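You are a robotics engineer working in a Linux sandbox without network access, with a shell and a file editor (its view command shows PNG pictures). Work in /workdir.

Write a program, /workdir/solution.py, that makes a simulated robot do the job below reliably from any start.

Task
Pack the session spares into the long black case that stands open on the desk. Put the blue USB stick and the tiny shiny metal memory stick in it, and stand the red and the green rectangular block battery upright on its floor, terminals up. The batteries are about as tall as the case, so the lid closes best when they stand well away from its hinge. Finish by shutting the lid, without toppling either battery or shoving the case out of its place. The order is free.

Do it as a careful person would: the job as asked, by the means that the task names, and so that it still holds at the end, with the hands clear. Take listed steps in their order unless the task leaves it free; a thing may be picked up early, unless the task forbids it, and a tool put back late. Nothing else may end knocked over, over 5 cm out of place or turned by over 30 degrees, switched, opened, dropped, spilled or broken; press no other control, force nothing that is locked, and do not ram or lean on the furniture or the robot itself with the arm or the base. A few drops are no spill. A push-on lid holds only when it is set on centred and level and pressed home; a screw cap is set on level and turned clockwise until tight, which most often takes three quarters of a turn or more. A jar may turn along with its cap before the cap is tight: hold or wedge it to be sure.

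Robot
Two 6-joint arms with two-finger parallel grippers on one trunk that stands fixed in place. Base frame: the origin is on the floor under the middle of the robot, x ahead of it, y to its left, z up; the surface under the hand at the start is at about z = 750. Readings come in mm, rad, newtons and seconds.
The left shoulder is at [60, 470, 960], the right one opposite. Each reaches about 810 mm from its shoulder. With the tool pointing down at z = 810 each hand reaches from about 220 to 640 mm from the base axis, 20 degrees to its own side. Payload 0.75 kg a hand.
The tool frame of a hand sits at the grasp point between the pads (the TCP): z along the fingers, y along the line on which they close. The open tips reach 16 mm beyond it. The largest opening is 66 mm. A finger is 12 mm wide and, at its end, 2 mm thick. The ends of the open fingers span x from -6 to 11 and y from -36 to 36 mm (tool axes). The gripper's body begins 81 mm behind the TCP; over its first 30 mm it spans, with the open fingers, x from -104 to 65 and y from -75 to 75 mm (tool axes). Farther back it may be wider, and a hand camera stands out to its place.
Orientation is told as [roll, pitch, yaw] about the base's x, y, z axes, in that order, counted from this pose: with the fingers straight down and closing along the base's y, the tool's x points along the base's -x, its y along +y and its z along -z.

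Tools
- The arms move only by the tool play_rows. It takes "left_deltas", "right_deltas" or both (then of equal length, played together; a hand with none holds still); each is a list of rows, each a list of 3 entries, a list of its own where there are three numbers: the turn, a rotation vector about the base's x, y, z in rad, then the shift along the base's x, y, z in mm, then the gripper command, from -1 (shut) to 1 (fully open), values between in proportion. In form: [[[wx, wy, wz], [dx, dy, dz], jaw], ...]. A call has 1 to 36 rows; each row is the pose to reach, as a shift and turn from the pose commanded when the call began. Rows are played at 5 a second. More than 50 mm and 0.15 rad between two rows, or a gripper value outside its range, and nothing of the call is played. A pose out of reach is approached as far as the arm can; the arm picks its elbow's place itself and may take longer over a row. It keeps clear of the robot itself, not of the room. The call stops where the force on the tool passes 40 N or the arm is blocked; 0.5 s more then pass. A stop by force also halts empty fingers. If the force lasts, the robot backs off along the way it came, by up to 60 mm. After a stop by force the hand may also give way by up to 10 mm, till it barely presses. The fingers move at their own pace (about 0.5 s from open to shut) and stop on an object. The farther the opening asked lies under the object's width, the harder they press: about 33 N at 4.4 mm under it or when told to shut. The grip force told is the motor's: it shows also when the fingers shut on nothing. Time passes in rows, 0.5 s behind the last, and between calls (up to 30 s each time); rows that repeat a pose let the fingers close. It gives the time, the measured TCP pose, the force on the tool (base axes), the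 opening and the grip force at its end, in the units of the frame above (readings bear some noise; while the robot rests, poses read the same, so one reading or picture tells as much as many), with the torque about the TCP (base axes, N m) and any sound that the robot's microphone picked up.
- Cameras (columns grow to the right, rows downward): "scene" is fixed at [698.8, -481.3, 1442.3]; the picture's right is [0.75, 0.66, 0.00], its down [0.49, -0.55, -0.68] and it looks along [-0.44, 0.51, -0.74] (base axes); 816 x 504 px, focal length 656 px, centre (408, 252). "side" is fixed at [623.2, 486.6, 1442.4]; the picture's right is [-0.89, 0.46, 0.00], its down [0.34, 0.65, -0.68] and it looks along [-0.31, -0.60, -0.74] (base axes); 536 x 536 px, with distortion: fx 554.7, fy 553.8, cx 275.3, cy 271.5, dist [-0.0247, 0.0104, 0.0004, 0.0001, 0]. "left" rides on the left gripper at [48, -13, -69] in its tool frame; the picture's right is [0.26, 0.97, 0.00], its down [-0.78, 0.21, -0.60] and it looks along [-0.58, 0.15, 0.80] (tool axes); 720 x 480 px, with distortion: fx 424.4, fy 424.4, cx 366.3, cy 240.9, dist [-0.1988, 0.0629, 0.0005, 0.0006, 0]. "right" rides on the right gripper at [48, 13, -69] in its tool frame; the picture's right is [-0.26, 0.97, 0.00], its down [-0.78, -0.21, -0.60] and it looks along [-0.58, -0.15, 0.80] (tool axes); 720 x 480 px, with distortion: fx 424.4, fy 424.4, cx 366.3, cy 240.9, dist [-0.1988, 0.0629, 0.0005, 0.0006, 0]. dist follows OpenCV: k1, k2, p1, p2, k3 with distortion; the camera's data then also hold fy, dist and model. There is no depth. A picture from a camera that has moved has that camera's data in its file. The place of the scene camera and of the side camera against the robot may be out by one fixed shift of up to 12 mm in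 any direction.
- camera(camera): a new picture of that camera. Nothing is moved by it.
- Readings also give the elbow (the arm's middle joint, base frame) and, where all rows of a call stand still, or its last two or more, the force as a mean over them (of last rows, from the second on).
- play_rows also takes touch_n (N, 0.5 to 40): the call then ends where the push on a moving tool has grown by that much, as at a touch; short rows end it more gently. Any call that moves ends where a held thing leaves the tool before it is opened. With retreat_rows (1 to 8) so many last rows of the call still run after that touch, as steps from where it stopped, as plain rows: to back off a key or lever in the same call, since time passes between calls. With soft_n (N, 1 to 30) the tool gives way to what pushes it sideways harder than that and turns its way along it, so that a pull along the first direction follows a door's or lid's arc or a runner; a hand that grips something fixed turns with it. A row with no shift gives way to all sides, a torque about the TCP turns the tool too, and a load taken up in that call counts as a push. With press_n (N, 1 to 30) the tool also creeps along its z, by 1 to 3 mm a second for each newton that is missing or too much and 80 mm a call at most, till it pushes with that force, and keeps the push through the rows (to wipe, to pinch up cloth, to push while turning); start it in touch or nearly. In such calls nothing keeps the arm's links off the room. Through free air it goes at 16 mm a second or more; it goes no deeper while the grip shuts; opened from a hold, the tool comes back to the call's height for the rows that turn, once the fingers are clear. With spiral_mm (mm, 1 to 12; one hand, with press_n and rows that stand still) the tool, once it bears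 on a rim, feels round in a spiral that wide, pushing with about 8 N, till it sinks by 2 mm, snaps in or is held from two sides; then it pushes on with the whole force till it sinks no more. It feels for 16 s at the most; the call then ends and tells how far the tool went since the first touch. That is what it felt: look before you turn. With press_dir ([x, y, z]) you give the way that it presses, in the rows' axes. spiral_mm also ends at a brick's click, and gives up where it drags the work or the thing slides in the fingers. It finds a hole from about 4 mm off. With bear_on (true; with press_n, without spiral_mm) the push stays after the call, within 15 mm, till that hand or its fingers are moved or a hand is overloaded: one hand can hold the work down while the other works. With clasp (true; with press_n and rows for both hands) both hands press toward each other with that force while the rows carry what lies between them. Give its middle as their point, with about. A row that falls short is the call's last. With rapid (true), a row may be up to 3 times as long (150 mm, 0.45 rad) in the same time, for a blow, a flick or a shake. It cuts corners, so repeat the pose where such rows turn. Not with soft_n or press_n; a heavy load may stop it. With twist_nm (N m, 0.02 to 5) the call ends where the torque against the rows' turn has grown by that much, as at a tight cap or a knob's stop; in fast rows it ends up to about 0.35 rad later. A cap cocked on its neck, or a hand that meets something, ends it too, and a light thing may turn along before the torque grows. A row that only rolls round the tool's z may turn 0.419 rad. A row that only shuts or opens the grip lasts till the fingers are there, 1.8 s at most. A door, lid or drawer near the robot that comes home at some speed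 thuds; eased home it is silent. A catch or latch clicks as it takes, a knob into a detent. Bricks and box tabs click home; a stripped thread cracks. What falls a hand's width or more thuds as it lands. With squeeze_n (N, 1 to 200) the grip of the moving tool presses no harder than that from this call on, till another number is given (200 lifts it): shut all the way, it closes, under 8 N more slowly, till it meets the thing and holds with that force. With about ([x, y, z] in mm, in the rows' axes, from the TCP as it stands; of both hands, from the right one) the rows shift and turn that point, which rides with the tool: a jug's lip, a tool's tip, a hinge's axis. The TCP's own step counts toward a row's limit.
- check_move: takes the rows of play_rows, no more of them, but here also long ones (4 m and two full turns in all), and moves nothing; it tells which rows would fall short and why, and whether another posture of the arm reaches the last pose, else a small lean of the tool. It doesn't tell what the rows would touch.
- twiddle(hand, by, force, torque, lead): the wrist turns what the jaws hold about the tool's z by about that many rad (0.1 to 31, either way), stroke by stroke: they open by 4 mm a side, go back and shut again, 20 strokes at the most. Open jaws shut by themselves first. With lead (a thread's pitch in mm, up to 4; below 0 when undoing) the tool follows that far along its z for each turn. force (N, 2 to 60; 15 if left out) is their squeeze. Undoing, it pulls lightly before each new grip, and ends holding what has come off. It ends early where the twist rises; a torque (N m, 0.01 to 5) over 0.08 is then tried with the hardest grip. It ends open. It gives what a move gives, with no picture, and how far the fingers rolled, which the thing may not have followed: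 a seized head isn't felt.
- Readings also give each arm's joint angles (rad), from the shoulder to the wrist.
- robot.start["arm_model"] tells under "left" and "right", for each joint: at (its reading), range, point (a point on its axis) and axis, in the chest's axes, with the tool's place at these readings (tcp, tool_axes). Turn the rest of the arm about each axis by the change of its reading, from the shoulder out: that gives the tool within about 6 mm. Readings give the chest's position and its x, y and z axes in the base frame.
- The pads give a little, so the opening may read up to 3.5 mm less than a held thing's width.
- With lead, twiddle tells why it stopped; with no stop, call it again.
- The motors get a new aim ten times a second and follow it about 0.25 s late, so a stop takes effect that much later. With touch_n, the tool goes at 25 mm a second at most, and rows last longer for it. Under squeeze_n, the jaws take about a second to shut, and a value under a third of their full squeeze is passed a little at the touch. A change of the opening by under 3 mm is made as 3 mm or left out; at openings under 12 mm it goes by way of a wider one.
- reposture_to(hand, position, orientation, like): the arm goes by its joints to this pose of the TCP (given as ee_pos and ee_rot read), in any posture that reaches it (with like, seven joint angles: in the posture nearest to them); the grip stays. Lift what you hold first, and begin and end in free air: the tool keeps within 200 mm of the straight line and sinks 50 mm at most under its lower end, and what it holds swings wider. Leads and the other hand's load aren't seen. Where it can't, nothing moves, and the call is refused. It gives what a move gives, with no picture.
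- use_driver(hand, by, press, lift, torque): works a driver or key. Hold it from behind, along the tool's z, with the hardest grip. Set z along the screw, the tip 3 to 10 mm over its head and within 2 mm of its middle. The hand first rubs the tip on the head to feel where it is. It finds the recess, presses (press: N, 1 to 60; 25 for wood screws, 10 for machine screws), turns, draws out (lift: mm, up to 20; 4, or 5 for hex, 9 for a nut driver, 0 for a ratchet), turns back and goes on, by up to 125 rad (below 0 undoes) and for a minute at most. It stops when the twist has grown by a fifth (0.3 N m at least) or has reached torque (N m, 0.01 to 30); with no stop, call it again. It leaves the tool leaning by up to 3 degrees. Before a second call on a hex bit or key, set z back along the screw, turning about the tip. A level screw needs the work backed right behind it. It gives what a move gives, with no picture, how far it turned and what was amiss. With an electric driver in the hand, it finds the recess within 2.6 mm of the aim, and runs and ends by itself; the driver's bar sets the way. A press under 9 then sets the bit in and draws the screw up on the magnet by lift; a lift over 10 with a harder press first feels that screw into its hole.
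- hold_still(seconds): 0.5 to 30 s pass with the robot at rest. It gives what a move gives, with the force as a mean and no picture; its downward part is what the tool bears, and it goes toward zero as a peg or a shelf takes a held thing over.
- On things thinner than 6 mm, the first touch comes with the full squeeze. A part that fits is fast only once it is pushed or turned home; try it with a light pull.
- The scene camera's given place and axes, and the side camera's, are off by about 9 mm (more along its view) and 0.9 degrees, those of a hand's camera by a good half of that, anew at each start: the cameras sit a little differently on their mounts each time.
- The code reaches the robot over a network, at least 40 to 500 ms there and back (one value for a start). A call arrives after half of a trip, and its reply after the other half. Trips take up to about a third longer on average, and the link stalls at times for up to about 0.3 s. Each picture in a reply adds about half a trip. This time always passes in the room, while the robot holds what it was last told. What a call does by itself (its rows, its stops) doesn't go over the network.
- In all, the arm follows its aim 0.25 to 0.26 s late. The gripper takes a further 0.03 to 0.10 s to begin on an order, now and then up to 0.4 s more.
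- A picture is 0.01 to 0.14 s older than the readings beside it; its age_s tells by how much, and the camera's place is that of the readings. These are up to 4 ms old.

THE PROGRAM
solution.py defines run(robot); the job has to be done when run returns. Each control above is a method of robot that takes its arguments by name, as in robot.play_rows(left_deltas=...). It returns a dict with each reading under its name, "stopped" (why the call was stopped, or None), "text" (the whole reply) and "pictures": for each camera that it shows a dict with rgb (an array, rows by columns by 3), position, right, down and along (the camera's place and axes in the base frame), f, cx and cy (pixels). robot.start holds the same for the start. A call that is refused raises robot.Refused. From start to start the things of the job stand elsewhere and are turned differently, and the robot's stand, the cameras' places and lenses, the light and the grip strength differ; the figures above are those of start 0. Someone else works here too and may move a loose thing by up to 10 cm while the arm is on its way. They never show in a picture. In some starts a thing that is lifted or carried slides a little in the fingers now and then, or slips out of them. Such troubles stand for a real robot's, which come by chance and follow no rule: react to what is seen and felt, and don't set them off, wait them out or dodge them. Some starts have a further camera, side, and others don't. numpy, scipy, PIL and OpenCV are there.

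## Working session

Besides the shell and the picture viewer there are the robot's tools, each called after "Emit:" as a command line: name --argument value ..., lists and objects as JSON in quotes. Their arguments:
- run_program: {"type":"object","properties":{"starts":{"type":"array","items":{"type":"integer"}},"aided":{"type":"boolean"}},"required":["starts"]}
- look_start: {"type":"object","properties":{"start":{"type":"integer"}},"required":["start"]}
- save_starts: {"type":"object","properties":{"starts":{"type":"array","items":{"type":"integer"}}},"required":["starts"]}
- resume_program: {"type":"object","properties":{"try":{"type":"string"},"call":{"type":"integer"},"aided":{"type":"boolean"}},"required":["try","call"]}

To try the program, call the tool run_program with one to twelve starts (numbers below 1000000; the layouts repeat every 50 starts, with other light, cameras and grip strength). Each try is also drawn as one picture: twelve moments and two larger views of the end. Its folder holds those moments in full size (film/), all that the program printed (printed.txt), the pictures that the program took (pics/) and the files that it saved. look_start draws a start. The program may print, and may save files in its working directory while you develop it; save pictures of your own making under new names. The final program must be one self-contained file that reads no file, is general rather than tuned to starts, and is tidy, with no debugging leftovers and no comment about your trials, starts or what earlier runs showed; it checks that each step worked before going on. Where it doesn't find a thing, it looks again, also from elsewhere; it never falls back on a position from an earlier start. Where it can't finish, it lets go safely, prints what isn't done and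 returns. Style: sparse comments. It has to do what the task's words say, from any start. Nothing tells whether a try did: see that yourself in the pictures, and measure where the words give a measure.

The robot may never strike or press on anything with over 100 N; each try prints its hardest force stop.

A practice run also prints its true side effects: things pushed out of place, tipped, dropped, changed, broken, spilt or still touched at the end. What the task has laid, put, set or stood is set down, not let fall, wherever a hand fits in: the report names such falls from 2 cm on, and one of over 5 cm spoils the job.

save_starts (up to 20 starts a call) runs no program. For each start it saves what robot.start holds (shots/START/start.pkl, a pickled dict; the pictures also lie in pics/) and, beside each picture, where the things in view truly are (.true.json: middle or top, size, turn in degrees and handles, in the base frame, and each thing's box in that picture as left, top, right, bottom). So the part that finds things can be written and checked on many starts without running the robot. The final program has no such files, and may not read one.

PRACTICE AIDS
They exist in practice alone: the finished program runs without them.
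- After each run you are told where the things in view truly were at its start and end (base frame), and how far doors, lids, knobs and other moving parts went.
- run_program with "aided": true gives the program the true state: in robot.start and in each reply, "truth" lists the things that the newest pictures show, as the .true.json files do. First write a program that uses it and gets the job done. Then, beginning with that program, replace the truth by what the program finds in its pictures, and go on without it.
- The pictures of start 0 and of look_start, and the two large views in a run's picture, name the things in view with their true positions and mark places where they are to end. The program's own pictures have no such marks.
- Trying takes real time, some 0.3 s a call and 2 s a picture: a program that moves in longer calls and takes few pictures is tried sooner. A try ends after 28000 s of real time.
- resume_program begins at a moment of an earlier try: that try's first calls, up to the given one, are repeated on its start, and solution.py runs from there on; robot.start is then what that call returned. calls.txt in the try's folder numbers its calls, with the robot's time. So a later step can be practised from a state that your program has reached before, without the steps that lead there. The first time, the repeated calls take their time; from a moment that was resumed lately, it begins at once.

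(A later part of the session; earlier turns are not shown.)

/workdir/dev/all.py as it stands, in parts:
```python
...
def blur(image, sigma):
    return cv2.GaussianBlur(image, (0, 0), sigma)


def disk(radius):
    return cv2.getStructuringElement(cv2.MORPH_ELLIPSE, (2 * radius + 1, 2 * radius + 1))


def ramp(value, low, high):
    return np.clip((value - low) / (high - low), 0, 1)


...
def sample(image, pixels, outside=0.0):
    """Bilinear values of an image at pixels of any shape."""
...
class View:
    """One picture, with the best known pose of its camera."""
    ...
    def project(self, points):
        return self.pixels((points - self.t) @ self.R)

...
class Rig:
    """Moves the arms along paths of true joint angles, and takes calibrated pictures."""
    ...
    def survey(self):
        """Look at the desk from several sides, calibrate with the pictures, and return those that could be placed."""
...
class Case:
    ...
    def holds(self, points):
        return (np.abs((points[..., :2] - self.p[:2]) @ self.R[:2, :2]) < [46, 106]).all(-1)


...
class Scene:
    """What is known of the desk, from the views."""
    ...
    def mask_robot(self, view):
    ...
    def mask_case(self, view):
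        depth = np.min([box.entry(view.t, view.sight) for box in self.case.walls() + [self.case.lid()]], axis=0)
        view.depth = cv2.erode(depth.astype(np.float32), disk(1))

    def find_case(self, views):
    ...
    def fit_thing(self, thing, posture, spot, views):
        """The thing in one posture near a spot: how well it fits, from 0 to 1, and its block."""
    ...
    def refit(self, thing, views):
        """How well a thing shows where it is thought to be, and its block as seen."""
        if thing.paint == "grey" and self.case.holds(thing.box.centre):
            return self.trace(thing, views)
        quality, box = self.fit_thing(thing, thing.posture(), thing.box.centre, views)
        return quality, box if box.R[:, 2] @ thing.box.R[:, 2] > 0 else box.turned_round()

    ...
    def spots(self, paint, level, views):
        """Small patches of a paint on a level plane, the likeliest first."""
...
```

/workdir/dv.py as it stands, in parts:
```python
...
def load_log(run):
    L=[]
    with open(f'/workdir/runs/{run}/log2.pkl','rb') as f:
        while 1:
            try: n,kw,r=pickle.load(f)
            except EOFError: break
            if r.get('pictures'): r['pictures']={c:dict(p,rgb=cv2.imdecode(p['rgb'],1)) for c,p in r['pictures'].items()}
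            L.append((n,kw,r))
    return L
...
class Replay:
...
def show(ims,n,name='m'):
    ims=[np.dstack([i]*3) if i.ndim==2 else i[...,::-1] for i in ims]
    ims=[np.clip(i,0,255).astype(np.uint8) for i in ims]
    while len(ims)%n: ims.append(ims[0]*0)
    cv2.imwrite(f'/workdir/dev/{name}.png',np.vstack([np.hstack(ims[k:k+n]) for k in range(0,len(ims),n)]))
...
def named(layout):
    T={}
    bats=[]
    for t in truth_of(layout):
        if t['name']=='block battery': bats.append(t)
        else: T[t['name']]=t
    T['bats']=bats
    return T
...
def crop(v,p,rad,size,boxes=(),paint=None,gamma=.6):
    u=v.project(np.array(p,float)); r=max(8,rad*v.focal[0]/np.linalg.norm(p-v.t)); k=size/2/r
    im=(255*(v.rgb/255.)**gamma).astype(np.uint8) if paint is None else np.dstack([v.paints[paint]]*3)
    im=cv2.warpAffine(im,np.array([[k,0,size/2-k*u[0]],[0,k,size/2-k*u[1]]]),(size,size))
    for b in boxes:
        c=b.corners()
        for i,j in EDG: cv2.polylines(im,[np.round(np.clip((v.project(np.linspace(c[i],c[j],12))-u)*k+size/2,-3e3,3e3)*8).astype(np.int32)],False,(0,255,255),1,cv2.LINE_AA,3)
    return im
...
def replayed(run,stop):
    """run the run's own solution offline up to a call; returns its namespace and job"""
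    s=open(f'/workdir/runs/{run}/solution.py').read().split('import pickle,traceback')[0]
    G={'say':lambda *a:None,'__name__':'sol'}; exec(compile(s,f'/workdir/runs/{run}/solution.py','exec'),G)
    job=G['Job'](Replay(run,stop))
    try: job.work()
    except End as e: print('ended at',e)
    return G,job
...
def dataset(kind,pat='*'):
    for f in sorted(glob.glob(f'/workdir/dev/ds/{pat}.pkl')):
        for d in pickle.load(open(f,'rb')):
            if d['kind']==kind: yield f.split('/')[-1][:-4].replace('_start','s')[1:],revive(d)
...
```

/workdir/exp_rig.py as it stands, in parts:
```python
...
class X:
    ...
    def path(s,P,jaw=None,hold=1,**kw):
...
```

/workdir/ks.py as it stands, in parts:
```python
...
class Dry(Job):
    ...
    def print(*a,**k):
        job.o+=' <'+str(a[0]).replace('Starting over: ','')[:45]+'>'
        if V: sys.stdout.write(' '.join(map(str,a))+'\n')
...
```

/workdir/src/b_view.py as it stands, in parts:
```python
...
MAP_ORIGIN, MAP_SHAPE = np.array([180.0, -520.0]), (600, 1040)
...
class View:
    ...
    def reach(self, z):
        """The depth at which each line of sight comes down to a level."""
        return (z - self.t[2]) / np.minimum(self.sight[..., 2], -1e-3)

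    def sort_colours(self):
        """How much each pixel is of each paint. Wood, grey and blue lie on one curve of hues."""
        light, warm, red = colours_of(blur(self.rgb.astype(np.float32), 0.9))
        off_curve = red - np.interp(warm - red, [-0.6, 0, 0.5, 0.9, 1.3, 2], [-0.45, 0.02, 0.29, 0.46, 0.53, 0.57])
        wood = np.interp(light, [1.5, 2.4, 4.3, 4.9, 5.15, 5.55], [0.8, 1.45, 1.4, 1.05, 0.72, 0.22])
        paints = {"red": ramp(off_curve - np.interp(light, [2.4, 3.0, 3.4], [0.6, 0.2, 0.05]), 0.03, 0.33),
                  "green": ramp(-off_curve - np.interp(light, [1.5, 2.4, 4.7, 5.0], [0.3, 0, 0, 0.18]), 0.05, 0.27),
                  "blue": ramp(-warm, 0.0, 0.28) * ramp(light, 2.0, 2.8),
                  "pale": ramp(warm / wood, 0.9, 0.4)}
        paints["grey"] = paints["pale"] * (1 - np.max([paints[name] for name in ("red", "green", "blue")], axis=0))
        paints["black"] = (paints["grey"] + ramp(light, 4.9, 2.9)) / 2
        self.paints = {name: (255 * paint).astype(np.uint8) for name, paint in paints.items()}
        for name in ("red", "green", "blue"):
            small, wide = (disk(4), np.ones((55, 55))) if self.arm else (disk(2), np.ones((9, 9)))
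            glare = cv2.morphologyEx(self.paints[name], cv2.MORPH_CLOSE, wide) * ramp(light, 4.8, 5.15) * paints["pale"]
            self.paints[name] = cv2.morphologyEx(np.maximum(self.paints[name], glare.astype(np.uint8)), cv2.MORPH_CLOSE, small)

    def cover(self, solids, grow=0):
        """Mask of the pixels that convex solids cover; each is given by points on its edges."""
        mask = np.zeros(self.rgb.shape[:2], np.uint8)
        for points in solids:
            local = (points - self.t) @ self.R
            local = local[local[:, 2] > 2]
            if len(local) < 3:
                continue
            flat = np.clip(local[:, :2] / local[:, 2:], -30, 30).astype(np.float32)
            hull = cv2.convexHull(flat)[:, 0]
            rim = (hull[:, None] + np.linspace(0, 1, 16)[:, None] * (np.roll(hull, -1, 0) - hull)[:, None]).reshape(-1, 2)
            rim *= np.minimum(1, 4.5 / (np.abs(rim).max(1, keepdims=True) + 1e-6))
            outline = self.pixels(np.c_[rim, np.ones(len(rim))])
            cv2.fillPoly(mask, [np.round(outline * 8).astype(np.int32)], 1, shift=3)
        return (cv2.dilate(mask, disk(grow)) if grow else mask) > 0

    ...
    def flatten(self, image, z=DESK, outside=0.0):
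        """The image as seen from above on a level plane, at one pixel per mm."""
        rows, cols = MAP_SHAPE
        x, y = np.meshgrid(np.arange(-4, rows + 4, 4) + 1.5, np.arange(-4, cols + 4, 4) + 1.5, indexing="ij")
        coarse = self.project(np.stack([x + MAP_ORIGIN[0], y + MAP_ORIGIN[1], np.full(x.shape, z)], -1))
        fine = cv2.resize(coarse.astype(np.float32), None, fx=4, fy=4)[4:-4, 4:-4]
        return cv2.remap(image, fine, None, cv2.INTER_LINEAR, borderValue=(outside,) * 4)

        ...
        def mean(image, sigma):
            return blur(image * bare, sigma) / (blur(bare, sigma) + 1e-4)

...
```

Emit:
run_program --starts '[2,14,19,20,21,22]' --aided true

```text
start 2: the program ran to its end; ended at 617 s after 236 calls; force stops 0; side effects: none; picture: runs/017_start2/film.png
truly, at the start (base frame, mm): usb stick middle [403.0, -369.0, 754.0], turned 1.0 degrees; microphone case inside top [430.0, -50.0, 755.0], turned -90.0 degrees; memory stick middle [525.0, -114.0, 752.0], turned -121.0 degrees; block battery middle [463.0, 119.0, 774.0], turned 111.0 degrees; block battery middle [590.0, 90.0, 774.0], turned 30.0 degrees; microphone case lid middle [505.0, -50.0, 848.0], turned to 115.0 degrees (shut 0.0, open 115.0); microphone case middle [430.0, -50.0, 776.0], turned -90.0 degrees; percussion shaker middle [665.0, 135.0, 805.0], turned -90.0 degrees; touch stylus middle [640.0, -1.0, 754.0], turned -85.0 degrees; cassette middle [655.0, 240.0, 755.0], turned -96.0 degrees
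truly, at the end (base frame, mm): microphone case lid middle [433.0, -48.0, 808.0], turned to 3.3 degrees (shut 0.0, open 115.0); microfibre cloth middle [520.0, -599.0, 753.0], its own corners [[355.0, -430.0, 753.0], [353.0, -753.0, 754.0], [676.0, -761.0, 753.0], [678.0, -438.0, 755.0]], 100% lying open; cassette middle [670.0, 370.0, 755.0], turned -86.0 degrees; microphone case middle [434.0, -48.0, 776.0], turned -90.0 degrees; mug middle [675.0, 520.0, 797.0], turned 50.0 degrees; cassette middle [655.0, 240.0, 755.0], turned -96.0 degrees
truly, parts that move: microphone case lid turns from 0 (shut) to 115 (open) degrees: 115 at the start, 3.1 to 115 on the way, 3.3 at the end; tape stop key slides from 0 (shut) to 4 (open) mm: -0 at the start, -0 to -0 on the way, -0 at the end
Starting over: stopped in row 2 (left hand): the held thing left the tool; the commanded pose is now the measured one
Starting over: the red battery was missed

start 14: the program ran to its end; ended at 493 s after 205 calls; force stops 0; side effects: none; picture: runs/017_start14/film.png
truly, at the start (base frame, mm): usb stick middle [328.0, -167.0, 754.0], turned 93.0 degrees; microphone case inside top [380.0, 0.0, 755.0], turned -90.0 degrees; memory stick middle [555.0, -306.0, 752.0], turned 111.0 degrees; block battery middle [315.0, 158.0, 774.0], turned -170.0 degrees; block battery middle [468.0, 144.0, 774.0], turned -65.0 degrees; microphone case lid middle [455.0, 0.0, 848.0], turned to 115.0 degrees (shut 0.0, open 115.0); microphone case middle [380.0, 0.0, 776.0], turned -90.0 degrees; percussion shaker middle [615.0, 185.0, 805.0], turned -90.0 degrees; touch stylus middle [590.0, 49.0, 754.0], turned -85.0 degrees; cassette middle [605.0, 290.0, 755.0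], turned -96.0 degrees; screen cleaning pad middle [685.0, 70.0, 764.0], turned -98.0 degrees; yellow patch lead middle [680.0, -164.0, 769.0]
truly, at the end (base frame, mm): microphone case lid middle [379.0, 1.0, 806.0], turned to 1.0 degrees (shut 0.0, open 115.0); microfibre cloth middle [470.0, -549.0, 753.0], its own corners [[305.0, -380.0, 753.0], [303.0, -703.0, 754.0], [626.0, -711.0, 753.0], [628.0, -388.0, 755.0]], 100% lying open; cassette middle [605.0, 290.0, 755.0], turned -96.0 degrees; cassette middle [620.0, 420.0, 755.0], turned -86.0 degrees; mug middle [625.0, 570.0, 797.0], turned 50.0 degrees; percussion shaker middle [615.0, 185.0, 805.0], turned -90.0 degrees; microphone case middle [381.0, 1.0, 776.0], turned -90.0 degrees; tape stop key middle [722.0, 376.0, 795.0], slid to -0.0 (shut 0.0, open 4.0); tape play key middle [722.0, 420.0, 795.0], slid to -0.0 (shut 0.0, open 4.0); battery tray middle [700.0, 270.0, 758.0], turned -90.0 degrees
truly, parts that move: microphone case lid turns from 0 (shut) to 115 (open) degrees: 115 at the start, 1 to 115 on the way, 1 at the end; tape stop key slides from 0 (shut) to 4 (open) mm: -0 at the start, -0 to -0 on the way, -0 at the end; cassette lid turns from 0 (shut) to 100 (open) degrees: -0 at the start, -0 to -0 on the way, -0 at the end; tape play key slides from 0 (shut) to 4 (open) mm: -0 at the start, -0 to -0 on the way, -0 at the end; tape rewind key slides from 0 (shut) to 4 (open) mm: -0 at the start, -0 to -0 on the way, -0 at the end
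Starting over: the USB stick is not where it was
Starting over: the red battery is not where it was

start 19: the program ran to its end; ended at 288 s after 114 calls; force stops 0; side effects: none; picture: runs/017_start19/film.png
truly, at the start (base frame, mm): usb stick middle [377.0, -220.0, 754.0], turned -36.0 degrees; microphone case inside top [430.0, 0.0, 755.0], turned -90.0 degrees; memory stick middle [594.0, -279.0, 752.0], turned 125.0 degrees; block battery middle [408.0, 206.0, 774.0], turned -163.0 degrees; block battery middle [557.0, 164.0, 774.0], turned 47.0 degrees; microphone case lid middle [505.0, 0.0, 848.0], turned to 115.0 degrees (shut 0.0, open 115.0); microphone case middle [430.0, 0.0, 776.0], turned -90.0 degrees; percussion shaker middle [665.0, 185.0, 805.0], turned -90.0 degrees; touch stylus middle [640.0, 50.0, 754.0], turned -85.0 degrees; yellow patch lead middle [730.0, -164.0, 769.0]; cassette middle [655.0, 290.0, 755.0], turned -96.0 degrees
truly, at the end (base frame, mm): microphone case lid middle [428.0, -1.0, 806.0], turned to 1.1 degrees (shut 0.0, open 115.0); microfibre cloth middle [521.0, -549.0, 753.0], its own corners [[355.0, -379.0, 753.0], [353.0, -703.0, 754.0], [676.0, -711.0, 753.0], [678.0, -388.0, 755.0]], 100% lying open; cassette middle [655.0, 290.0, 755.0], turned -96.0 degrees; cassette middle [670.0, 420.0, 755.0], turned -86.0 degrees; percussion shaker middle [665.0, 185.0, 805.0], turned -90.0 degrees; mug middle [675.0, 570.0, 797.0], turned 50.0 degrees; microphone case middle [430.0, -1.0, 776.0], turned -90.0 degrees
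truly, parts that move: microphone case lid turns from 0 (shut) to 115 (open) degrees: 115 at the start, 1 to 115 on the way, 1.1 at the end

start 20: the program ran to its end; ended at 347 s after 146 calls; force stops 0; side effects: none; picture: runs/017_start20/film.png
truly, at the start (base frame, mm): usb stick middle [449.0, -156.0, 754.0], turned 140.0 degrees; microphone case inside top [480.0, 0.0, 755.0], turned -90.0 degrees; memory stick middle [585.0, -313.0, 752.0], turned -69.0 degrees; block battery middle [486.0, 158.0, 774.0], turned -71.0 degrees; block battery middle [546.0, 230.0, 774.0], turned 108.0 degrees; microphone case lid middle [555.0, 0.0, 848.0], turned to 115.0 degrees (shut 0.0, open 115.0); microphone case middle [480.0, 0.0, 776.0], turned -90.0 degrees
truly, at the end (base frame, mm): microphone case lid middle [478.0, 0.0, 806.0], turned to 1.0 degrees (shut 0.0, open 115.0); microfibre cloth middle [571.0, -549.0, 753.0], its own corners [[405.0, -379.0, 753.0], [403.0, -703.0, 754.0], [726.0, -711.0, 753.0], [728.0, -388.0, 755.0]], 100% lying open
truly, parts that move: microphone case lid turns from 0 (shut) to 115 (open) degrees: 115 at the start, 1 to 115 on the way, 1 at the end; tape stop key slides from 0 (shut) to 4 (open) mm: -0 at the start, -0 to -0 on the way, -0 at the end; tape play key slides from 0 (shut) to 4 (open) mm: -0 at the start, -0 to -0 on the way, -0 at the end; tape rewind key slides from 0 (shut) to 4 (open) mm: -0 at the start, -0 to -0 on the way, -0 at the end; headphone level knob turns from 0 (shut) to 270 (open) degrees: 0 at the start, 0 to 0 on the way, 0 at the end
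Starting over: the memory stick was not found

start 21: the program ran to its end; ended at 239 s after 107 calls; force stops 0; side effects: none; picture: runs/017_start21/film.png
truly, at the start (base frame, mm): usb stick middle [417.0, -333.0, 754.0], turned -159.0 degrees; microphone case inside top [430.0, -50.0, 755.0], turned -90.0 degrees; memory stick middle [568.0, -289.0, 752.0], turned -114.0 degrees; block battery middle [444.0, 169.0, 774.0], turned -137.0 degrees; block battery middle [576.0, 125.0, 774.0], turned -83.0 degrees; microphone case lid middle [505.0, -50.0, 848.0], turned to 115.0 degrees (shut 0.0, open 115.0); microphone case middle [430.0, -50.0, 776.0], turned -90.0 degrees
truly, at the end (base frame, mm): microphone case lid middle [429.0, -49.0, 806.0], turned to 1.1 degrees (shut 0.0, open 115.0); microfibre cloth middle [521.0, -599.0, 753.0], its own corners [[355.0, -429.0, 753.0], [353.0, -753.0, 754.0], [676.0, -761.0, 753.0], [678.0, -438.0, 755.0]], 100% lying open; microphone case middle [431.0, -49.0, 776.0], turned -90.0 degrees; cassette middle [670.0, 370.0, 755.0], turned -86.0 degrees; mug middle [675.0, 520.0, 797.0], turned 50.0 degrees; cassette middle [655.0, 240.0, 755.0], turned -96.0 degrees; lid middle [680.0, 640.0, 960.0], turned -90.0 degrees
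truly, parts that move: microphone case lid turns from 0 (shut) to 115 (open) degrees: 115 at the start, 0.9 to 115 on the way, 1.1 at the end

start 22: the program ran to its end; ended at 293 s after 134 calls; force stops 0; side effects: none; picture: runs/017_start22/film.png
truly, at the start (base frame, mm): usb stick middle [408.0, -263.0, 754.0], turned 1.0 degrees; microphone case inside top [430.0, -50.0, 755.0], turned -90.0 degrees; memory stick middle [554.0, -162.0, 752.0], turned -176.0 degrees; block battery middle [376.0, 83.0, 774.0], turned 172.0 degrees; block battery middle [449.0, 195.0, 774.0], turned -19.0 degrees; microphone case lid middle [505.0, -50.0, 848.0], turned to 115.0 degrees (shut 0.0, open 115.0); microphone case middle [430.0, -50.0, 776.0], turned -90.0 degrees
truly, at the end (base frame, mm): microphone case lid middle [427.0, -47.0, 806.0], turned to 1.1 degrees (shut 0.0, open 115.0); microfibre cloth middle [520.0, -599.0, 753.0], its own corners [[355.0, -430.0, 753.0], [353.0, -753.0, 754.0], [676.0, -761.0, 753.0], [678.0, -438.0, 755.0]], 100% lying open; microphone case middle [428.0, -47.0, 776.0], turned -90.0 degrees; cassette middle [670.0, 370.0, 755.0], turned -86.0 degrees; mug middle [675.0, 520.0, 797.0], turned 50.0 degrees; cassette middle [655.0, 240.0, 755.0], turned -96.0 degrees
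truly, parts that move: microphone case lid turns from 0 (shut) to 115 (open) degrees: 115 at the start, 1.1 to 115 on the way, 1.1 at the end
Starting over: the USB stick is not where it was
```

```bash
cd /workdir && cut -c1-170 runs/017_start2/out.txt | grep -v "case lid [0-9]\.\|watch" | sed -n '16,175p'
```

```text
 24  52s      T usb s [ -27. -317.  755.] 1.00 0 true-est 
 24  52s gap 16.90 18.00
 25  55s      T usb s [ -19. -321.  819.] 1.00 0 true-est [ 6.4 -0.8 -0.2]
 26  62s      T usb s [ -9. -50. 820.] 179.00 1 true-est [-9.9  0.2 -2.3]
 29  66s      T usb s [-10. -48. 760.] 180.00 1 true-est [-10.1   0.8  -2.1]
 30  67s      T usb s [ -9. -47. 759.] -180.00 1 true-est [-10.4   0.7  -2.8]
 30  67s down [1.6 2.2 2.3] (0.00 0.40 12.80) 0.98 16.90
 31  70s      T usb s [ -9. -49. 759.] 179.00 0 true-est [-10.1  -2.   -0.8]
 31  70s put [ -0.3 -50.2 759.5]
 32  73s      T usb s [-10. -49. 759.] 179.00 0 true-est 
 33  78s choose the memory stick True 1.00 ((9.46 4.78 right True))
 38  98s      T (microphone case lid 36.20)
 41 107s confirm the memory stick 0.55 [1.2 1.  0. ]
 44 114s confirm the memory stick 0.77 [0.2 0.  0. ]
 46 118s at grasp [0.2 0.9 1.4] 4.34 39.55
 47 121s      T memor [101. -63. 753.] -85.00 3 true-est 
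 47 121s gap 10.80 12.00
 48 124s      T memor [ 107. -101.  800.] -85.00 3 true-est [-2.9  1.7  0.4]
 49 126s      T memor [  47. -229.  823.] -76.00 3 true-est [-3.6  0.7 -0.7]
 50 134s      T usb s [ -9. -49. 759.] 179.00 0 true-est [-58.7 181.6 -65.3]
 50 134s      T memor [  47. -229.  824.] -76.00 4 true-est [-2.7  1.6 -0.3]
 50 134s      T (microphone case lid 77.80)
 50 134s      T (430.00 -51.00 776.00 -90.00)
 51 138s      T memor [  47. -229.  825.] -76.00 4 true-est [-2.5  1.5 -0.3]
 51 138s      T (microphone case lid 112.50)
 52 142s      T (microphone case lid 114.90)
 53 148s      T memor [  47. -229.  826.] -75.00 4 true-est [-3.2  2.3 -0.2]
 54 156s      T memor [ 21. -81. 829.] 125.00 30 true-est [-2.1 -0.1 -1.5]
 55 159s      T memor [  5. -10. 826.] -179.00 15 true-est [-1.6  1.  -1. ]
 56 160s      T memor [  4.  -9. 823.] -179.00 16 true-est [-1.2  1.6 -0.4]
 57 161s      T memor [  4.  -9. 826.] -179.00 16 true-est [-1.5  1.  -0.6]
 60 165s      T memor [  5.  -7. 763.] -179.00 15 true-est [-0.9  0.9 -0.3]
 60 165s down [0.  2.3 0.8] (1.80 2.80 5.20) 2.58 10.80
 61 167s      T memor [  5.  -7. 757.] -178.00 0 true-est [-0.9  1.9 -4.5]
 61 167s put [  5.8 -10.2 757.5]
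 63 175s choose the red battery True 1.00 ((3.39 1.27 left False))
 65 181s confirm the red battery 0.95 [0.5 2.  0. ]
 68 186s confirm the red battery 0.81 [0. 0. 0.]
 69 189s at grasp [0.6 0.1 0.6] 1.16 34.00
 70 191s gap 16.50 18.00
 71 194s      T block [ 25. 191. 830.] 111.00 1 true-est [-0.3 -0.3 -0.5]
 72 198s      T block [-21.  30. 831.] 180.00 3 true-est [  2.7   1.6 -15.9]
 73 200s   !! stopped in row 2 (left hand): the held thing left the tool; the commanded pose is now the measured one None
 73 200s      T block [ 13.  -9. 768.] 103.00 90 true-est [ 34.1 -40.2 -72.8]
 73 200s TROUBLE stopped in row 2 (left hand): the held thing left the tool; the commanded pose is now the measured one
 89 223s shows []
 89 223s case [434.  -48.3   1.  114.5] 18.91
 89 223s terminals ()
 89 223s terminals ()
 89 223s find the red battery ((0.48 [441.5 -53.8 768. ]) (0.47 [441.5 -53.5 768. ]))
 89 223s find the green battery ((0.82 [589.5  95.2 774. ]) (0.35 [596.8  82.8 759. ]))
 91 236s terminals (0.06)
 91 236s terminals (0.85)
 91 236s find the red battery ((0.48 [441.5 -52.8 768. ]) (0.48 [443.2 -54.5 764. ]))
 93 239s terminals ()
 95 245s terminals (0.30)
 95 245s ends (0.45 0.30)
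 96 249s choose the red battery True 1.00 ()
 96 249s choose the red battery True 0.40 ()
 96 249s choose the red battery False 1.00 ()
 96 249s choose the red battery False 0.40 ()
 96 249s choose the red battery False 1.00 ()
 96 249s choose the red battery False 0.40 ()
 96 249s choose the red battery False 1.00 ((4.69 4.60 left False) (0.93 0.86 right False))
 98 258s confirm the red battery 0.61 [2.2 2.2 0. ]
101 261s confirm the red battery 0.42 [ 0.  -0.8  0. ]
102 264s      T block [ 18. -16. 768.] -2.00 90 true-est 
103 265s      T block [ 18. -16. 768.] 4.00 90 true-est 
103 265s at grasp [-0.5 -0.9 -0.8] 0.79 39.99
104 286s      T block [ 21.  -9. 768.] 89.00 90 true-est 
104 286s gap 27.90 18.00
104 286s TROUBLE the red battery was missed
105 288s      T block [ 21. -10. 768.] -2.00 90 true-est 
111 303s      T memor [  7.   6. 757.] 178.00 0 true-est 
121 314s shows []
121 314s case [433.2 -47.5   1.8 114.5] 19.15
121 314s terminals ()
121 314s terminals ()
121 314s find the red battery ((0.58 [450.8 -54.2 768. ]) (0.58 [450.5 -54.  768. ]))
121 314s find the green battery ((0.82 [589.5  96.  774. ]) (0.35 [596.8  84.  759. ]))
123 328s terminals (1.00)
123 328s terminals (0.09)
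123 328s find the red battery ((0.60 [450.8 -54.2 768. ]) (0.60 [450.8 -54.2 768. ]))
125 331s terminals ()
127 337s terminals ()
127 337s ends (0.45 0.45)
128 341s choose the red battery True 1.00 ()
128 341s choose the red battery True 0.40 ()
128 341s choose the red battery False 1.00 ()
128 341s choose the red battery False 0.40 ()
128 341s choose the red battery False 1.00 ()
128 341s choose the red battery False 0.40 ()
128 341s choose the red battery False 1.00 ((3.56 3.42 left False) (0.49 0.43 right False))
130 351s confirm the red battery 0.65 [1.2 0.  0. ]
133 354s confirm the red battery 0.63 [0. 0. 0.]
134 357s      T memor [  8.   6. 757.] 178.00 0 true-est 
134 357s      T block [ 21. -10. 768.] 0.00 90 true-est 
135 358s      T memor [  9.   7. 757.] 178.00 0 true-est 
135 358s      T block [ 21. -10. 768.] 1.00 90 true-est 
136 360s      T memor [ 10.   7. 757.] 178.00 0 true-est 
136 360s      T block [ 21. -10. 768.] 4.00 90 true-est 
137 361s      T memor [  9.   6. 757.] 178.00 0 true-est 
137 361s      T block [ 21. -10. 768.] 3.00 90 true-est 
137 361s at grasp [ 0.3 -0.8  0.1] 0.20 34.00
138 362s      T memor [  8.   7. 758.] 180.00 4 true-est 
138 362s      T block [ 21. -10. 768.] 68.00 90 true-est 
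138 362s gap 16.50 18.00
139 366s      T memor [  8.   6. 757.] 180.00 0 true-est [ 12.6  17.  -63. ]
139 366s      T block [ -2. -12. 821.] 67.00 90 true-est [ 2.6 -1.   1. ]
140 369s      T block [  56. -230.  835.] 113.00 90 true-est [ 6.8 -2.   0.8]
141 370s      T block [  57. -232.  832.] 125.00 90 true-est [ 6.7 -1.8 -0.3]
142 373s      T block [  56. -233.  763.] 107.00 90 true-est [ 6.2 -2.1  0.3]
142 373s down [ 0.  -0.8 -0.2] (2.60 2.90 6.30) 0.06 16.50
143 376s      T block [  56. -233.  763.] -39.00 90 true-est [ 6.7 -2.   0.4]
143 376s put [  49.8 -230.1  763. ]
148 389s terminals (1.00)
150 395s terminals (0.03)
150 395s ends (1.00 0.03)
151 399s choose the red battery True 1.00 ()
151 399s choose the red battery True 0.40 ()
151 399s choose the red battery False 1.00 ()
151 399s choose the red battery False 0.40 ((2.83 0.59 right False))
153 407s confirm the red battery 0.63 [ 0.2 -1.  -0. ]
156 411s confirm the red battery 0.64 [-0.5  0.   0. ]
157 414s at grasp [ 0.8 -0.5 -1. ] 0.43 34.00
158 416s      T block [  56. -233.  763.] 12.00 90 true-est 
158 416s gap 16.50 18.00
159 419s      T block [  74. -249.  822.] 44.00 90 true-est [ 6.7 -2.   1. ]
160 424s      T block [  55. -232.  847.] 161.00 0 true-est [ 3.  -0.8  2.8]
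161 425s      T block [  52. -231.  844.] 161.00 1 true-est [ 3.7 -0.7  2.9]
162 426s      T block [  53. -232.  844.] 161.00 0 true-est [ 3.4 -0.9  2.5]
163 429s      T block [  55. -230.  778.] 160.00 1 true-est [ 2.3 -1.   2.7]
163 429s down [2.5 1.2 1. ] (-7.20 -7.50 7.80) 2.05 16.50
164 431s      T block [  56. -229.  774.] 160.00 0 true-est [ 3.1  0.3 -1.3]
164 431s put [  50.2 -230.2  774. ]
166 439s choose the red battery True 1.00 ((8.16 0.36 right False))
168 445s confirm the red battery 0.90 [ 0.2  1.8 -0. ]
171 451s confirm the red battery 0.78 [0.5 0.  0. ]
172 454s at grasp [ 0.9 -0.7  0.3] 0.16 34.00
173 456s gap 16.50 18.00
174 459s      T block [  39. -224.  834.] 160.00 1 true-est [ 4.5 -1.2 -0. ]
175 463s      T block [-20.  10. 846.] -179.00 1 true-est [ 1.8 -1.9  1. ]
176 464s      T block [-20.   9. 843.] -178.00 0 true-est [ 1.3 -1.7 -0.1]
179 468s      T memor [  8.   7. 757.] 180.00 1 true-est [ 28.9  -2.3 -25.7]
179 468s      T block [-19.   8. 783.] -179.00 0 true-est [ 1.9 -1.3  0.3]
180 469s      T memor [ 10.   8. 757.] 180.00 1 true-est [ 29.1  -3.2 -26. ]
180 469s      T block [-18.   9. 783.] -179.00 1 true-est [ 1.1 -2.2 -0. ]
180 469s down [2.7 1.2 4.1] (-0.80 0.30 12.50) 7.55 16.50
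181 471s      T memor [ 10.   9. 757.] 180.00 0 true-est [ 29.9   1.  -15. ]
181 471s      T block [-25.   8. 781.] 180.00 11 true-est [-5.1 -0.   9. ]
181 471s put [-21.9   9.9 779. ]
183 478s choose the green battery True 1.00 ((17.14 6.44 left False) (8.49 4.02 left True))
191 501s      T memor [ 10.   8. 757.] 180.00 0 true-est 
191 501s      T block [-25.   7. 781.] 180.00 11 true-est 
191 501s      T (microphone case lid 37.00)
194 508s confirm the green battery 0.77 [-0.2  0.8  0. ]
196 515s      T memor [ 11.   9. 757.] 180.00 0 true-est 
197 515s confirm the green battery 0.78 [ 0.  -0.2  0. ]
198 517s at grasp [ 0.3 -1.3 -0.1] 4.38 39.99
199 520s      T block [162. 137. 776.] 14.00 9 true-est 
```

```bash
cd /workdir && grep -B8 -A12 "TROUBLE the red" runs/017_start14/out.txt | cut -c1-150; echo; grep "find the mem\|TROUBLE\|case \[" runs/017_start20/out.txt | cut -c1-150; grep -h "terminals\|shows\|ajar" runs/017_*/out.txt | cut -c1-100 | paste - - - -
```

```text
112 268s      T memor [  7.  -8. 757.] 179.00 0 true-est [ 1.   1.  -3.1]
112 268s down [0.1 0.9 1.5] (1.80 5.70 9.60) 1.78 10.80
113 270s      T memor [  7.  -9. 757.] 179.00 0 true-est [ 0.6 -0.3 -3.2]
113 270s put [  6.  -10.  757.5]
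114 273s      T (380.00 -1.00 776.00 -90.00)
115 278s choose the red battery True 1.00 ((1.11 0.32 left False) (9.22 5.84 right False) (13.72 7.57 right True))
117 287s confirm the red battery 0.66 [0.5 1.2 0. ]
120 290s confirm the red battery 0.28 [-3.5 -1.2  0. ]
120 290s TROUBLE the red battery is not where it was
136 316s case [385.2  -0.7   1.3 115. ] 13.13
136 316s find the red battery ((0.67 [317. 158. 774.]) (0.35 [310.5 153.5 763. ]))
136 316s find the green battery ((0.76 [471.  144.2 774. ]) (0.25 [707.  309.5 759. ]))
136 316s choose the red battery True 1.00 ((1.16 0.33 left False) (14.96 5.82 right False) (30.91 8.56 right True))
138 332s confirm the red battery 0.81 [1.2 0.  0. ]
141 335s confirm the red battery 0.56 [0.  0.8 0. ]
144 340s at grasp [ 0.2  0.8 -0.2] 0.09 34.00
145 342s      T block [-65. 162. 775.] -168.00 0 true-est 
145 342s gap 16.50 18.00
146 345s      T block [-65. 160. 839.] -169.00 1 true-est [-0.8 -0.7 -0. ]
147 347s      T block [-16.  30. 846.] -179.00 1 true-est [ 0.5  0.2 -0.6]
148 348s      T block [-18.  30. 842.] -179.00 1 true-est [0.5 0.4 0.3]

 14  15s case [478.5  -0.8  -0.5 115. ] 22.83
 14  15s find the memory stick ((0.38 [704.2 389.2 752.5]) (0.37 [693.2   6.8 752.5]))
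 18  45s find the memory stick ((0.37 [703.8 388.2 752.5]) (0.37 [693.5   5.2 752.5]))
 29  78s find the memory stick ((0.37 [694.    5.2 752.5]) (0.36 [691.   40.  752.5]))
 39 104s find the memory stick ((0.38 [693.8   4.8 752.5]) (0.37 [691.5  34.5 752.5]))
 94 230s TROUBLE the memory stick was not found
108 247s case [478.5  -2.3  -0.5 115. ] 22.06
108 247s find the memory stick ((0.77 [ 579.5 -316.   752.5]) (0.37 [691.   30.5 752.5]))
186 450s terminals (1.00)	188 452s terminals (1.00)	199 486s ajar 2.25 (-7.80 5.30 9.40)	205 491s shows [0 0 0 0 0 0 0 0]
 94 236s terminals (1.00)	 96 239s terminals (1.00)	108 278s ajar 2.23 (-12.60 -8.00 9.30)	114 284s shows [0 0 0 0 0 0 0 0]
 89 223s shows []	 89 223s terminals ()	 89 223s terminals ()	 91 236s terminals (0.06)
 91 236s terminals (0.85)	 93 239s terminals ()	 95 245s terminals (0.30)	121 314s shows []
121 314s terminals ()	121 314s terminals ()	123 328s terminals (1.00)	123 328s terminals (0.09)
125 331s terminals ()	127 337s terminals ()	148 389s terminals (1.00)	150 395s terminals (0.03)
218 572s terminals (1.00)	220 574s terminals (0.69)	230 609s ajar 5.23 (-13.00 -7.80 14.30)	236 614s shows [0 0 0 0 0 0 0 0]
129 305s terminals (1.00)	131 306s terminals (1.00)	140 340s ajar 2.45 (-7.10 -5.30 6.10)	146 345s shows [0 0 0 0 0 0 0 0]
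 90 199s terminals (1.00)	 92 201s terminals (0.71)	101 233s ajar 1.09 (-11.00 -6.40 11.10)	107 238s shows [0 0 0 0 0 0 0 0]
116 251s terminals (0.79)	118 253s terminals (1.00)	128 286s ajar 3.74 (-13.00 9.40 8.80)	134 291s shows [0 0 0 0 0 0 0 0]
```

```bash
cd /workdir && cat > t17.py <<'E'
exec(open('dv.py').read())
G,job=replayed('017_start20',15); sc=job.scene; V=[v for v in job.rig.calibration.views if hasattr(v,'depth')]
p=np.array([581,-315,752.5]); th=sc.things[3]
print(sc.spots('grey',753.25,V)[:16]); print(sc.fit_thing(th,np.eye(3),p,V)[0])
W=[v for v in V if sample(v.clear,v.project(p))>0]
ims=[crop(v,p,45,200) for v in W]+[crop(v,p,45,200,paint='grey') for v in W]
L=load_log('017_start14')
for i in (117,120):
    r=L[i][2]; v=View('left',r['pictures']['left'],r); ims+=[cv2.resize(v.rgb[140:400,230:490],(200,200)),cv2.resize(np.dstack([v.paints['red']]*3)[140:400,230:490],(200,200))]
show(ims,max(len(W),4))
E
python t17.py
```

```text
ended at 15
[[ 694.   -4.]
 [ 680.  252.]
 [ 688.  330.]
 [ 691.   29.]
 [ 429. -143.]
 [ 686.   95.]
 [ 779.  103.]
 [ 702.  380.]
 [ 699.  456.]
 [ 701.  419.]
 [ 576. -308.]
 [ 764.   34.]
 [ 732.  446.]
 [ 735.  376.]
 [ 443.   95.]
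 [ 444.  -97.]]
0.6973031465873363
```

View /workdir/dev/m.png

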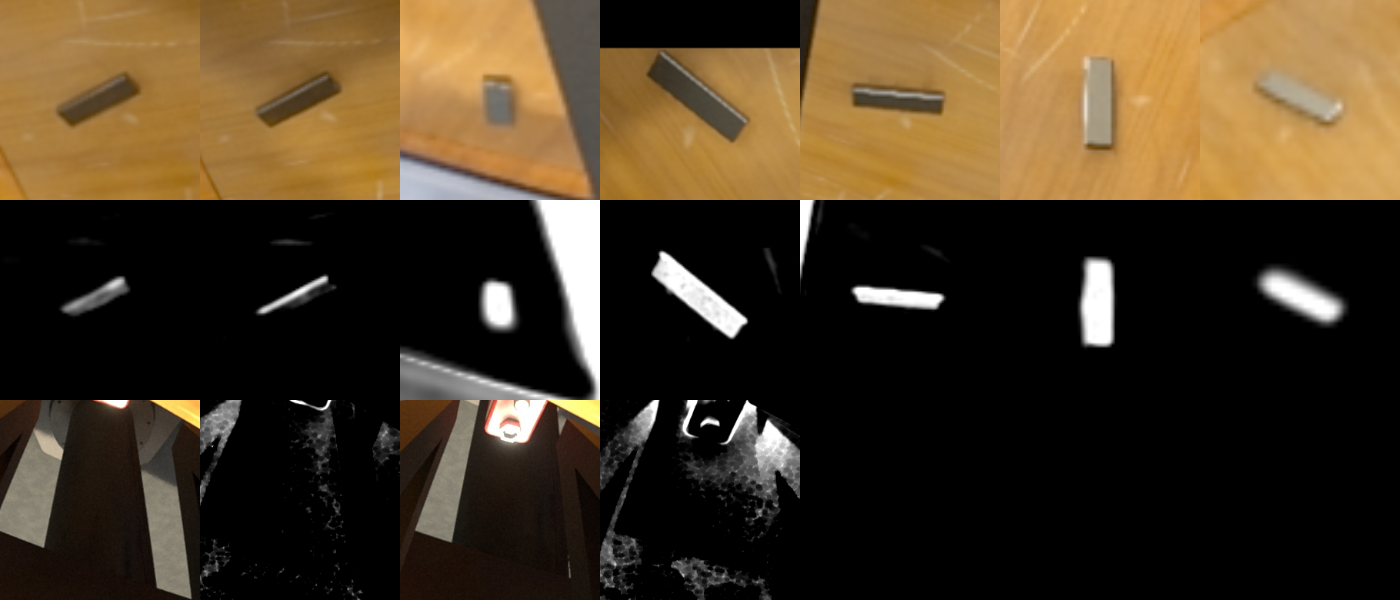

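```bash
cd /workdir && cat > t17.py <<'E'
exec(open('dv.py').read())
L=load_log('017_start14'); ims=[]
for i in (117,120):
    r=L[i][2]; v=View('left',r['pictures']['left'],r); ims+=[v.rgb[:300,150:600],np.dstack([v.paints['red']]*3)[:300,150:600]]
show(ims,2)
E
python t17.py
```

```text
(no output)
```

View /workdir/dev/m.png

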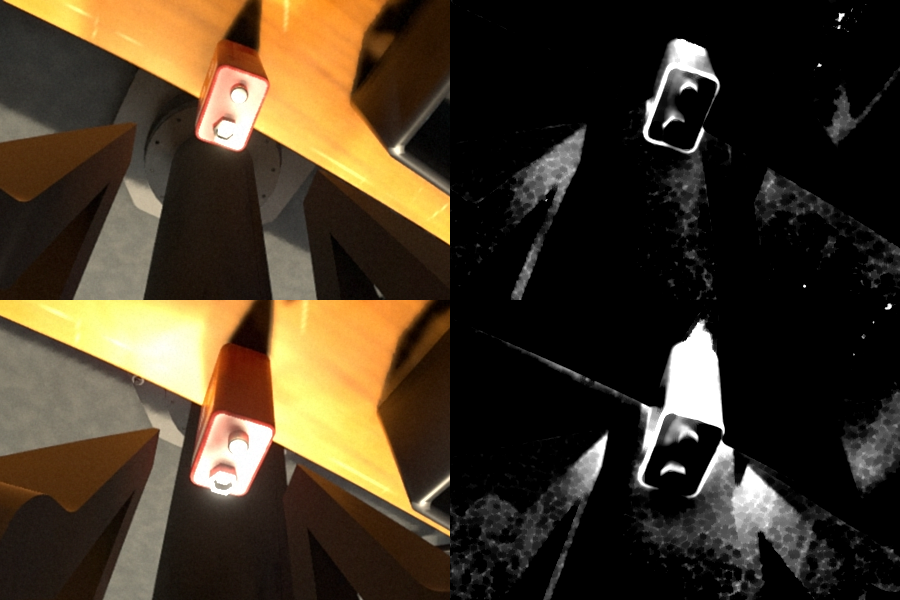

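```bash
cd /workdir && python - <<'E'
s=open('src/b_view.py').read()
old=s[s.index('        for name in ("red", "green", "blue"):\n            small'):s.index('    def cover(self')]
new='''        white = np.maximum(ramp(light, 4.8, 5.15) * paints["pale"], ramp(self.rgb.min(-1), 120, 170))
        small, wide = (disk(4), np.ones((65, 65))) if self.arm else (disk(2), np.ones((9, 9)))
        for name in ("red", "green", "blue"):
            glare = np.uint8(cv2.morphologyEx(self.paints[name], cv2.MORPH_CLOSE, wide) * white)
            self.paints[name] = cv2.morphologyEx(np.maximum(self.paints[name], glare), cv2.MORPH_CLOSE, small)

'''
open('dev/b_old.py','w').write(s)
open('src/b_view.py','w').write(s.replace(old,new))
E
cat > t18.py <<'E'
exec(open('dv.py').read())
Q=[]
sc=Scene(None)
for run,d in dataset('confirm'):
    th=[t for t in sc.things if t.name==d['name']][0] if 'name' in d else None
    if th is None: print(d.keys()); break
    sc.case=d['case']; th.box=d['box']; q,b=sc.refit(th,d['views']); Q.append((round(q,2),run,th.name[4]))
print(sorted(Q)[:22],len(Q),np.mean([q[0] for q in Q]))
E
python t18.py; sed -n 1,60p ds.py
```

```text
dict_keys(['kind', 'n', 'views', 'case', 'thing', 'q', 'truth'])
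[] 0 nan
exec(open('dv.py').read())
import copy
def lean(v): return {k:(copy.deepcopy(x) if k=='arm' else x) for k,x in v.__dict__.items() if k not in('paints','grain','bare','reading','sight')}
def plain(x):
    if isinstance(x,(list,tuple)): return [plain(y) for y in x]
    if isinstance(x,dict): return {k:plain(y) for k,y in x.items()}
    n=type(x).__name__
    if n=='View': return ('V',plain(lean(x)))
    if n in('Arm','Box','Case','Thing'): return (n,plain(x.__dict__))
    return x
for run in sys.argv[1:]:
    s=open(f'/workdir/runs/{run}/solution.py').read().split('import pickle,traceback')[0]
    G={'say':lambda *a:None,'__name__':'sol'}; exec(compile(s,'sol','exec'),G); J=G['Job']; rp=Replay(run); D=[]
    def tr(): return [x for _,_,x in rp.L[:rp.n+1] if x.get('truth')][-1]['truth']
    def watch(job,views):
        g=job.grasp
        D.append(plain(dict(kind='held' if g and g.arm.name==views[0].name else 'watch',n=rp.n,views=views,case=job.scene.case,thing=g and g.thing,load=g and g.load,pose=g and job.rig.pose(g.arm),truth=tr())))
    li=J.look_inside
    def look_inside(job):
        v=li(job); D.append(plain(dict(kind='inside',n=rp.n,views=v,case=job.scene.case,things=job.scene.things,truth=tr()))); return v
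    ft=G['Scene'].fit_thing
    def fit_thing(sc,thing,posture,spot,views):
        r=ft(sc,thing,posture,spot,views)
        if len(views)==1: D.append(plain(dict(kind='confirm',n=rp.n,views=views,case=sc.case,thing=thing,q=r[0],truth=tr())))
        return r
    J.watch=watch; J.look_inside=look_inside; G['Scene'].fit_thing=fit_thing
    try: J(rp).work()
    except End as e: print(run,'ended at',e,'of',len(rp.L))
    pickle.dump(D,open(f'dev/ds/{run}.pkl','wb')); print(run,len(D),flush=True)
numpy/_core/fromnumeric.py:3860: RuntimeWarning: Mean of empty slice.
  return _methods._mean(a, axis=axis, dtype=dtype,
numpy/_core/_methods.py:144: RuntimeWarning: invalid value encountered in scalar divide
  ret = ret.dtype.type(ret / rcount)
```

```bash
cd /workdir && df -h . | tail -1 && cat > ds3.py <<'E'
"""first surveys of runs with the current code, and the confirm views"""
exec(open('dv.py').read())
def say(*a): pass
def plain(x):
    if isinstance(x,(list,tuple)): return [plain(y) for y in x]
    if isinstance(x,dict): return {k:plain(y) for k,y in x.items()}
    n=type(x).__name__
    if n=='View': return ('V',plain({k:v for k,v in x.__dict__.items() if k not in('paints','grain','bare','reading','grain_pose')}))
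    if n in('Arm','Box','Case','Thing'): return (n,plain(x.__dict__))
    return x
for run in sys.argv[1:]:
    f=f'dev/ds/{run}_first.pkl'
    if os.path.exists(f): continue
    rig=Rig(Replay(run)); sc=Scene(rig)
    try: V=rig.survey()
    except End as e: print(run,'end',e); continue
    for v in V: sc.mask_robot(v)
    sc.find_case(V)
    for v in V: sc.mask_case(v)
    pickle.dump([plain(dict(kind='first',views=V,case=sc.case,layout=int(run.split('start')[1])%50))],open(f,'wb'))
E
R=$(ls runs | awk -F_start '$1>=9{a[$2]=$0} END{for(k in a)print a[k]}' | sort); echo $R | wc -w
export OMP_NUM_THREADS=1; echo $R | xargs -n 4 -P2 python ds3.py
cat > t18.py <<'E'
exec(open('dv.py').read())
def say(*a): pass
Q=[]
sc=Scene(None)
for run,d in dataset('confirm'):
    th=d['thing']; sc.case=d['case']
    if not th.box or sc.case.holds(th.box.centre): continue
    q,b=sc.refit(th,d['views']); Q.append((round(float(q),2),round(float(d['q']),2),run,th.name[4]))
print(sorted(Q)[:22],len(Q),np.mean([q[0] for q in Q]))
E
python t18.py; cp src/b_view.py dev/b_new.py; cp dev/b_old.py src/b_view.py; python t18.py; cp dev/b_new.py src/b_view.py
```

```text
/dev/vda        252G  5.4G   76G   7% /
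28
[(0.01, 0.01, '15s15', 'U'), (0.01, 0.01, '15s5', 'm'), (0.01, 0.01, '15s6', 'm'), (0.01, 0.01, '15s8', 'U'), (0.27, 0.27, '15s14', 'm'), (0.33, 0.76, '14s7', 'r'), (0.34, 0.62, '15s15', 'g'), (0.37, 0.9, '14s7', 'g'), (0.39, 0.94, '15s10', 'r'), (0.4, 0.91, '15s9', 'g'), (0.41, 0.91, '15s10', 'g'), (0.42, 0.72, '15s6', 'g'), (0.42, 0.9, '14s3', 'g'), (0.43, 0.95, '15s6', 'U'), (0.44, 0.95, '15s15', 'U'), (0.47, 0.89, '15s13', 'g'), (0.48, 0.89, '15s11', 'g'), (0.49, 0.71, '14s7', 'r'), (0.52, 0.89, '14s3', 'U'), (0.53, 0.25, '15s14', 'r'), (0.54, 0.76, '15s10', 'g'), (0.54, 0.95, '15s15', 'U')] 108 0.7312037037037038
[(0.01, 0.01, '15s15', 'U'), (0.01, 0.01, '15s5', 'm'), (0.01, 0.01, '15s6', 'm'), (0.01, 0.01, '15s8', 'U'), (0.27, 0.27, '15s14', 'm'), (0.55, 0.55, '15s13', 'm'), (0.57, 0.25, '15s14', 'r'), (0.57, 0.44, '15s14', 'r'), (0.57, 0.57, '15s6', 'g'), (0.62, 0.62, '15s15', 'g'), (0.64, 0.64, '15s8', 'm'), (0.65, 0.65, '15s16', 'm'), (0.66, 0.66, '15s14', 'g'), (0.67, 0.67, '15s16', 'm'), (0.68, 0.68, '15s10', 'U'), (0.68, 0.68, '15s10', 'U'), (0.69, 0.69, '14s3', 'r'), (0.69, 0.69, '15s15', 'g'), (0.7, 0.7, '15s10', 'm'), (0.71, 0.71, '14s3', 'r'), (0.71, 0.71, '14s7', 'r'), (0.72, 0.72, '15s6', 'g')] 108 0.8192592592592591
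```

```bash
cd /workdir && sed -i 's/ramp(self.rgb.min(-1), 120, 170)/ramp(self.rgb.min(-1), 120.0, 170.0)/' src/b_view.py && python t18.py; cat > t19.py <<'E'
exec(open('dv.py').read())
def say(*a): pass
sc=Scene(None); K=(1,1.4,1.8,2.2); R=[]
for run,d in dataset('first','*_first'):
    sc.case=d['case']; V=d['views']; p=np.array(named(d['layout'])['memory stick']['centre'][:2]); level=753.25
    total, weight = np.zeros(MAP_SHAPE, np.float32), np.full(MAP_SHAPE, 0.5, np.float32)
    for view in V:
        seen = view.clear * cv2.resize((view.reach(level) < view.depth).astype(np.uint8), view.clear.shape[::-1])
        total += view.flatten(view.paints['grey'] * seen, level) / np.float32(255); weight += view.flatten(seen, level)
    r=[]
    for pw in (2,1):
      share=(total/weight)**pw
      for k in K:
        patchy=blur(share,4)-k*blur(share,13)
        peaks = np.argwhere((patchy == cv2.dilate(patchy, np.ones((25, 25)))) & (patchy > 0.02))
        val=patchy[tuple(peaks.T)]; o=np.argsort(-val); peaks=peaks[o]+MAP_ORIGIN; val=val[o]
        m=(np.linalg.norm(peaks-sc.case.p[:2],axis=1)<520)&~sc.case.holds(peaks); peaks=peaks[m]; val=val[m]
        i=np.where(np.linalg.norm(peaks-p,axis=1)<16)[0]; r.append('%2d/%.2f'%((i[0],val[i[0]]) if len(i) else (99,0)))
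    print(run[:6].ljust(6),*r)
E
python t19.py
```

```text
[(0.01, 0.01, '15s15', 'U'), (0.01, 0.01, '15s5', 'm'), (0.01, 0.01, '15s6', 'm'), (0.01, 0.01, '15s8', 'U'), (0.27, 0.27, '15s14', 'm'), (0.55, 0.55, '15s13', 'm'), (0.57, 0.57, '15s6', 'g'), (0.62, 0.62, '15s15', 'g'), (0.64, 0.64, '15s8', 'm'), (0.65, 0.65, '15s16', 'm'), (0.66, 0.66, '15s14', 'g'), (0.67, 0.67, '15s16', 'm'), (0.68, 0.44, '15s14', 'r'), (0.68, 0.68, '15s10', 'U'), (0.68, 0.68, '15s10', 'U'), (0.69, 0.69, '14s3', 'r'), (0.69, 0.69, '15s15', 'g'), (0.7, 0.25, '15s14', 'r'), (0.7, 0.7, '15s10', 'm'), (0.71, 0.71, '14s3', 'r'), (0.71, 0.71, '14s7', 'r'), (0.72, 0.72, '15s6', 'g')] 108 0.8216666666666667
09s27_  0/0.45  1/0.37  1/0.29  3/0.21  0/0.51  1/0.40  3/0.29  3/0.20
09s31_  1/0.41  1/0.34  1/0.27  3/0.20  0/0.49  1/0.40  1/0.31  3/0.23
09s36_  0/0.46  0/0.38  0/0.31  1/0.23  0/0.52  0/0.42  0/0.33  4/0.21
09s38_  2/0.41  5/0.28  4/0.23  4/0.17  5/0.43  4/0.33  4/0.24  4/0.15
10s0_f  2/0.43  0/0.37  0/0.30  1/0.24  0/0.50  0/0.42  1/0.34  1/0.26
12s12_  1/0.43  1/0.36  1/0.29  1/0.22  0/0.49  0/0.39  1/0.30  1/0.21
12s1_f  5/0.36  4/0.30  4/0.24  4/0.18 99/0.00  3/0.36  4/0.28  4/0.20
12s4_f  1/0.44  1/0.37  1/0.31  1/0.24  0/0.50  1/0.42  1/0.33  2/0.25
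14s3_f  3/0.43  1/0.36  2/0.29  2/0.22  0/0.50  1/0.41  1/0.32  1/0.23
14s7_f  2/0.40  1/0.34  2/0.27  3/0.21  0/0.48  0/0.40  0/0.32  1/0.23
15s10_  0/0.46  1/0.39  1/0.32  1/0.25  0/0.51  1/0.43  1/0.35  1/0.26
15s11_  1/0.46  0/0.38  0/0.30  4/0.21  0/0.51  1/0.40  3/0.31  4/0.21
15s13_  0/0.44  0/0.38  1/0.31  1/0.24  0/0.51  0/0.43  0/0.34  1/0.26
15s15_  7/0.40  2/0.34  2/0.28  1/0.22  2/0.48  1/0.40  1/0.32  1/0.24
15s16_  3/0.41  2/0.35  1/0.28  2/0.22  1/0.49  1/0.40  1/0.31  1/0.23
15s5_f  1/0.43  0/0.36  1/0.29  1/0.22  0/0.50  0/0.41  1/0.32  2/0.23
15s6_f  2/0.45  1/0.37  0/0.30  2/0.23  1/0.51  0/0.42  0/0.33  2/0.24
15s8_f  6/0.40  1/0.34  1/0.28  1/0.22  1/0.48  1/0.40  1/0.32  1/0.25
15s9_f 99/0.00 99/0.00  5/0.23  4/0.18  6/0.45  4/0.37  4/0.29  4/0.22
16s17_  0/0.47  0/0.40  1/0.32  1/0.25  0/0.53  0/0.43  1/0.34  1/0.25
16s18_  0/0.44  0/0.37  0/0.31  1/0.24  0/0.51  0/0.42  1/0.34  1/0.25
16s23_  2/0.42  3/0.34  3/0.26  3/0.19  2/0.49  3/0.39  3/0.30  3/0.20
17s14_ 14/0.28  8/0.23  7/0.19  3/0.15  7/0.40  2/0.33  2/0.26  2/0.19
17s19_  6/0.36  6/0.31  3/0.25  2/0.20  2/0.46  1/0.39  1/0.31  1/0.23
17s20_ 10/0.32  7/0.27  3/0.22  3/0.17  5/0.43  3/0.35  3/0.28  3/0.20
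17s21_  4/0.40  3/0.34  3/0.28  3/0.21  1/0.47  2/0.39  3/0.30  3/0.21
17s22_  0/0.45  0/0.38  1/0.31 99/0.00  0/0.50  1/0.41  4/0.26  4/0.18
17s2_f  4/0.40  2/0.34  3/0.24  3/0.18  0/0.49  1/0.40  2/0.29  3/0.20
```

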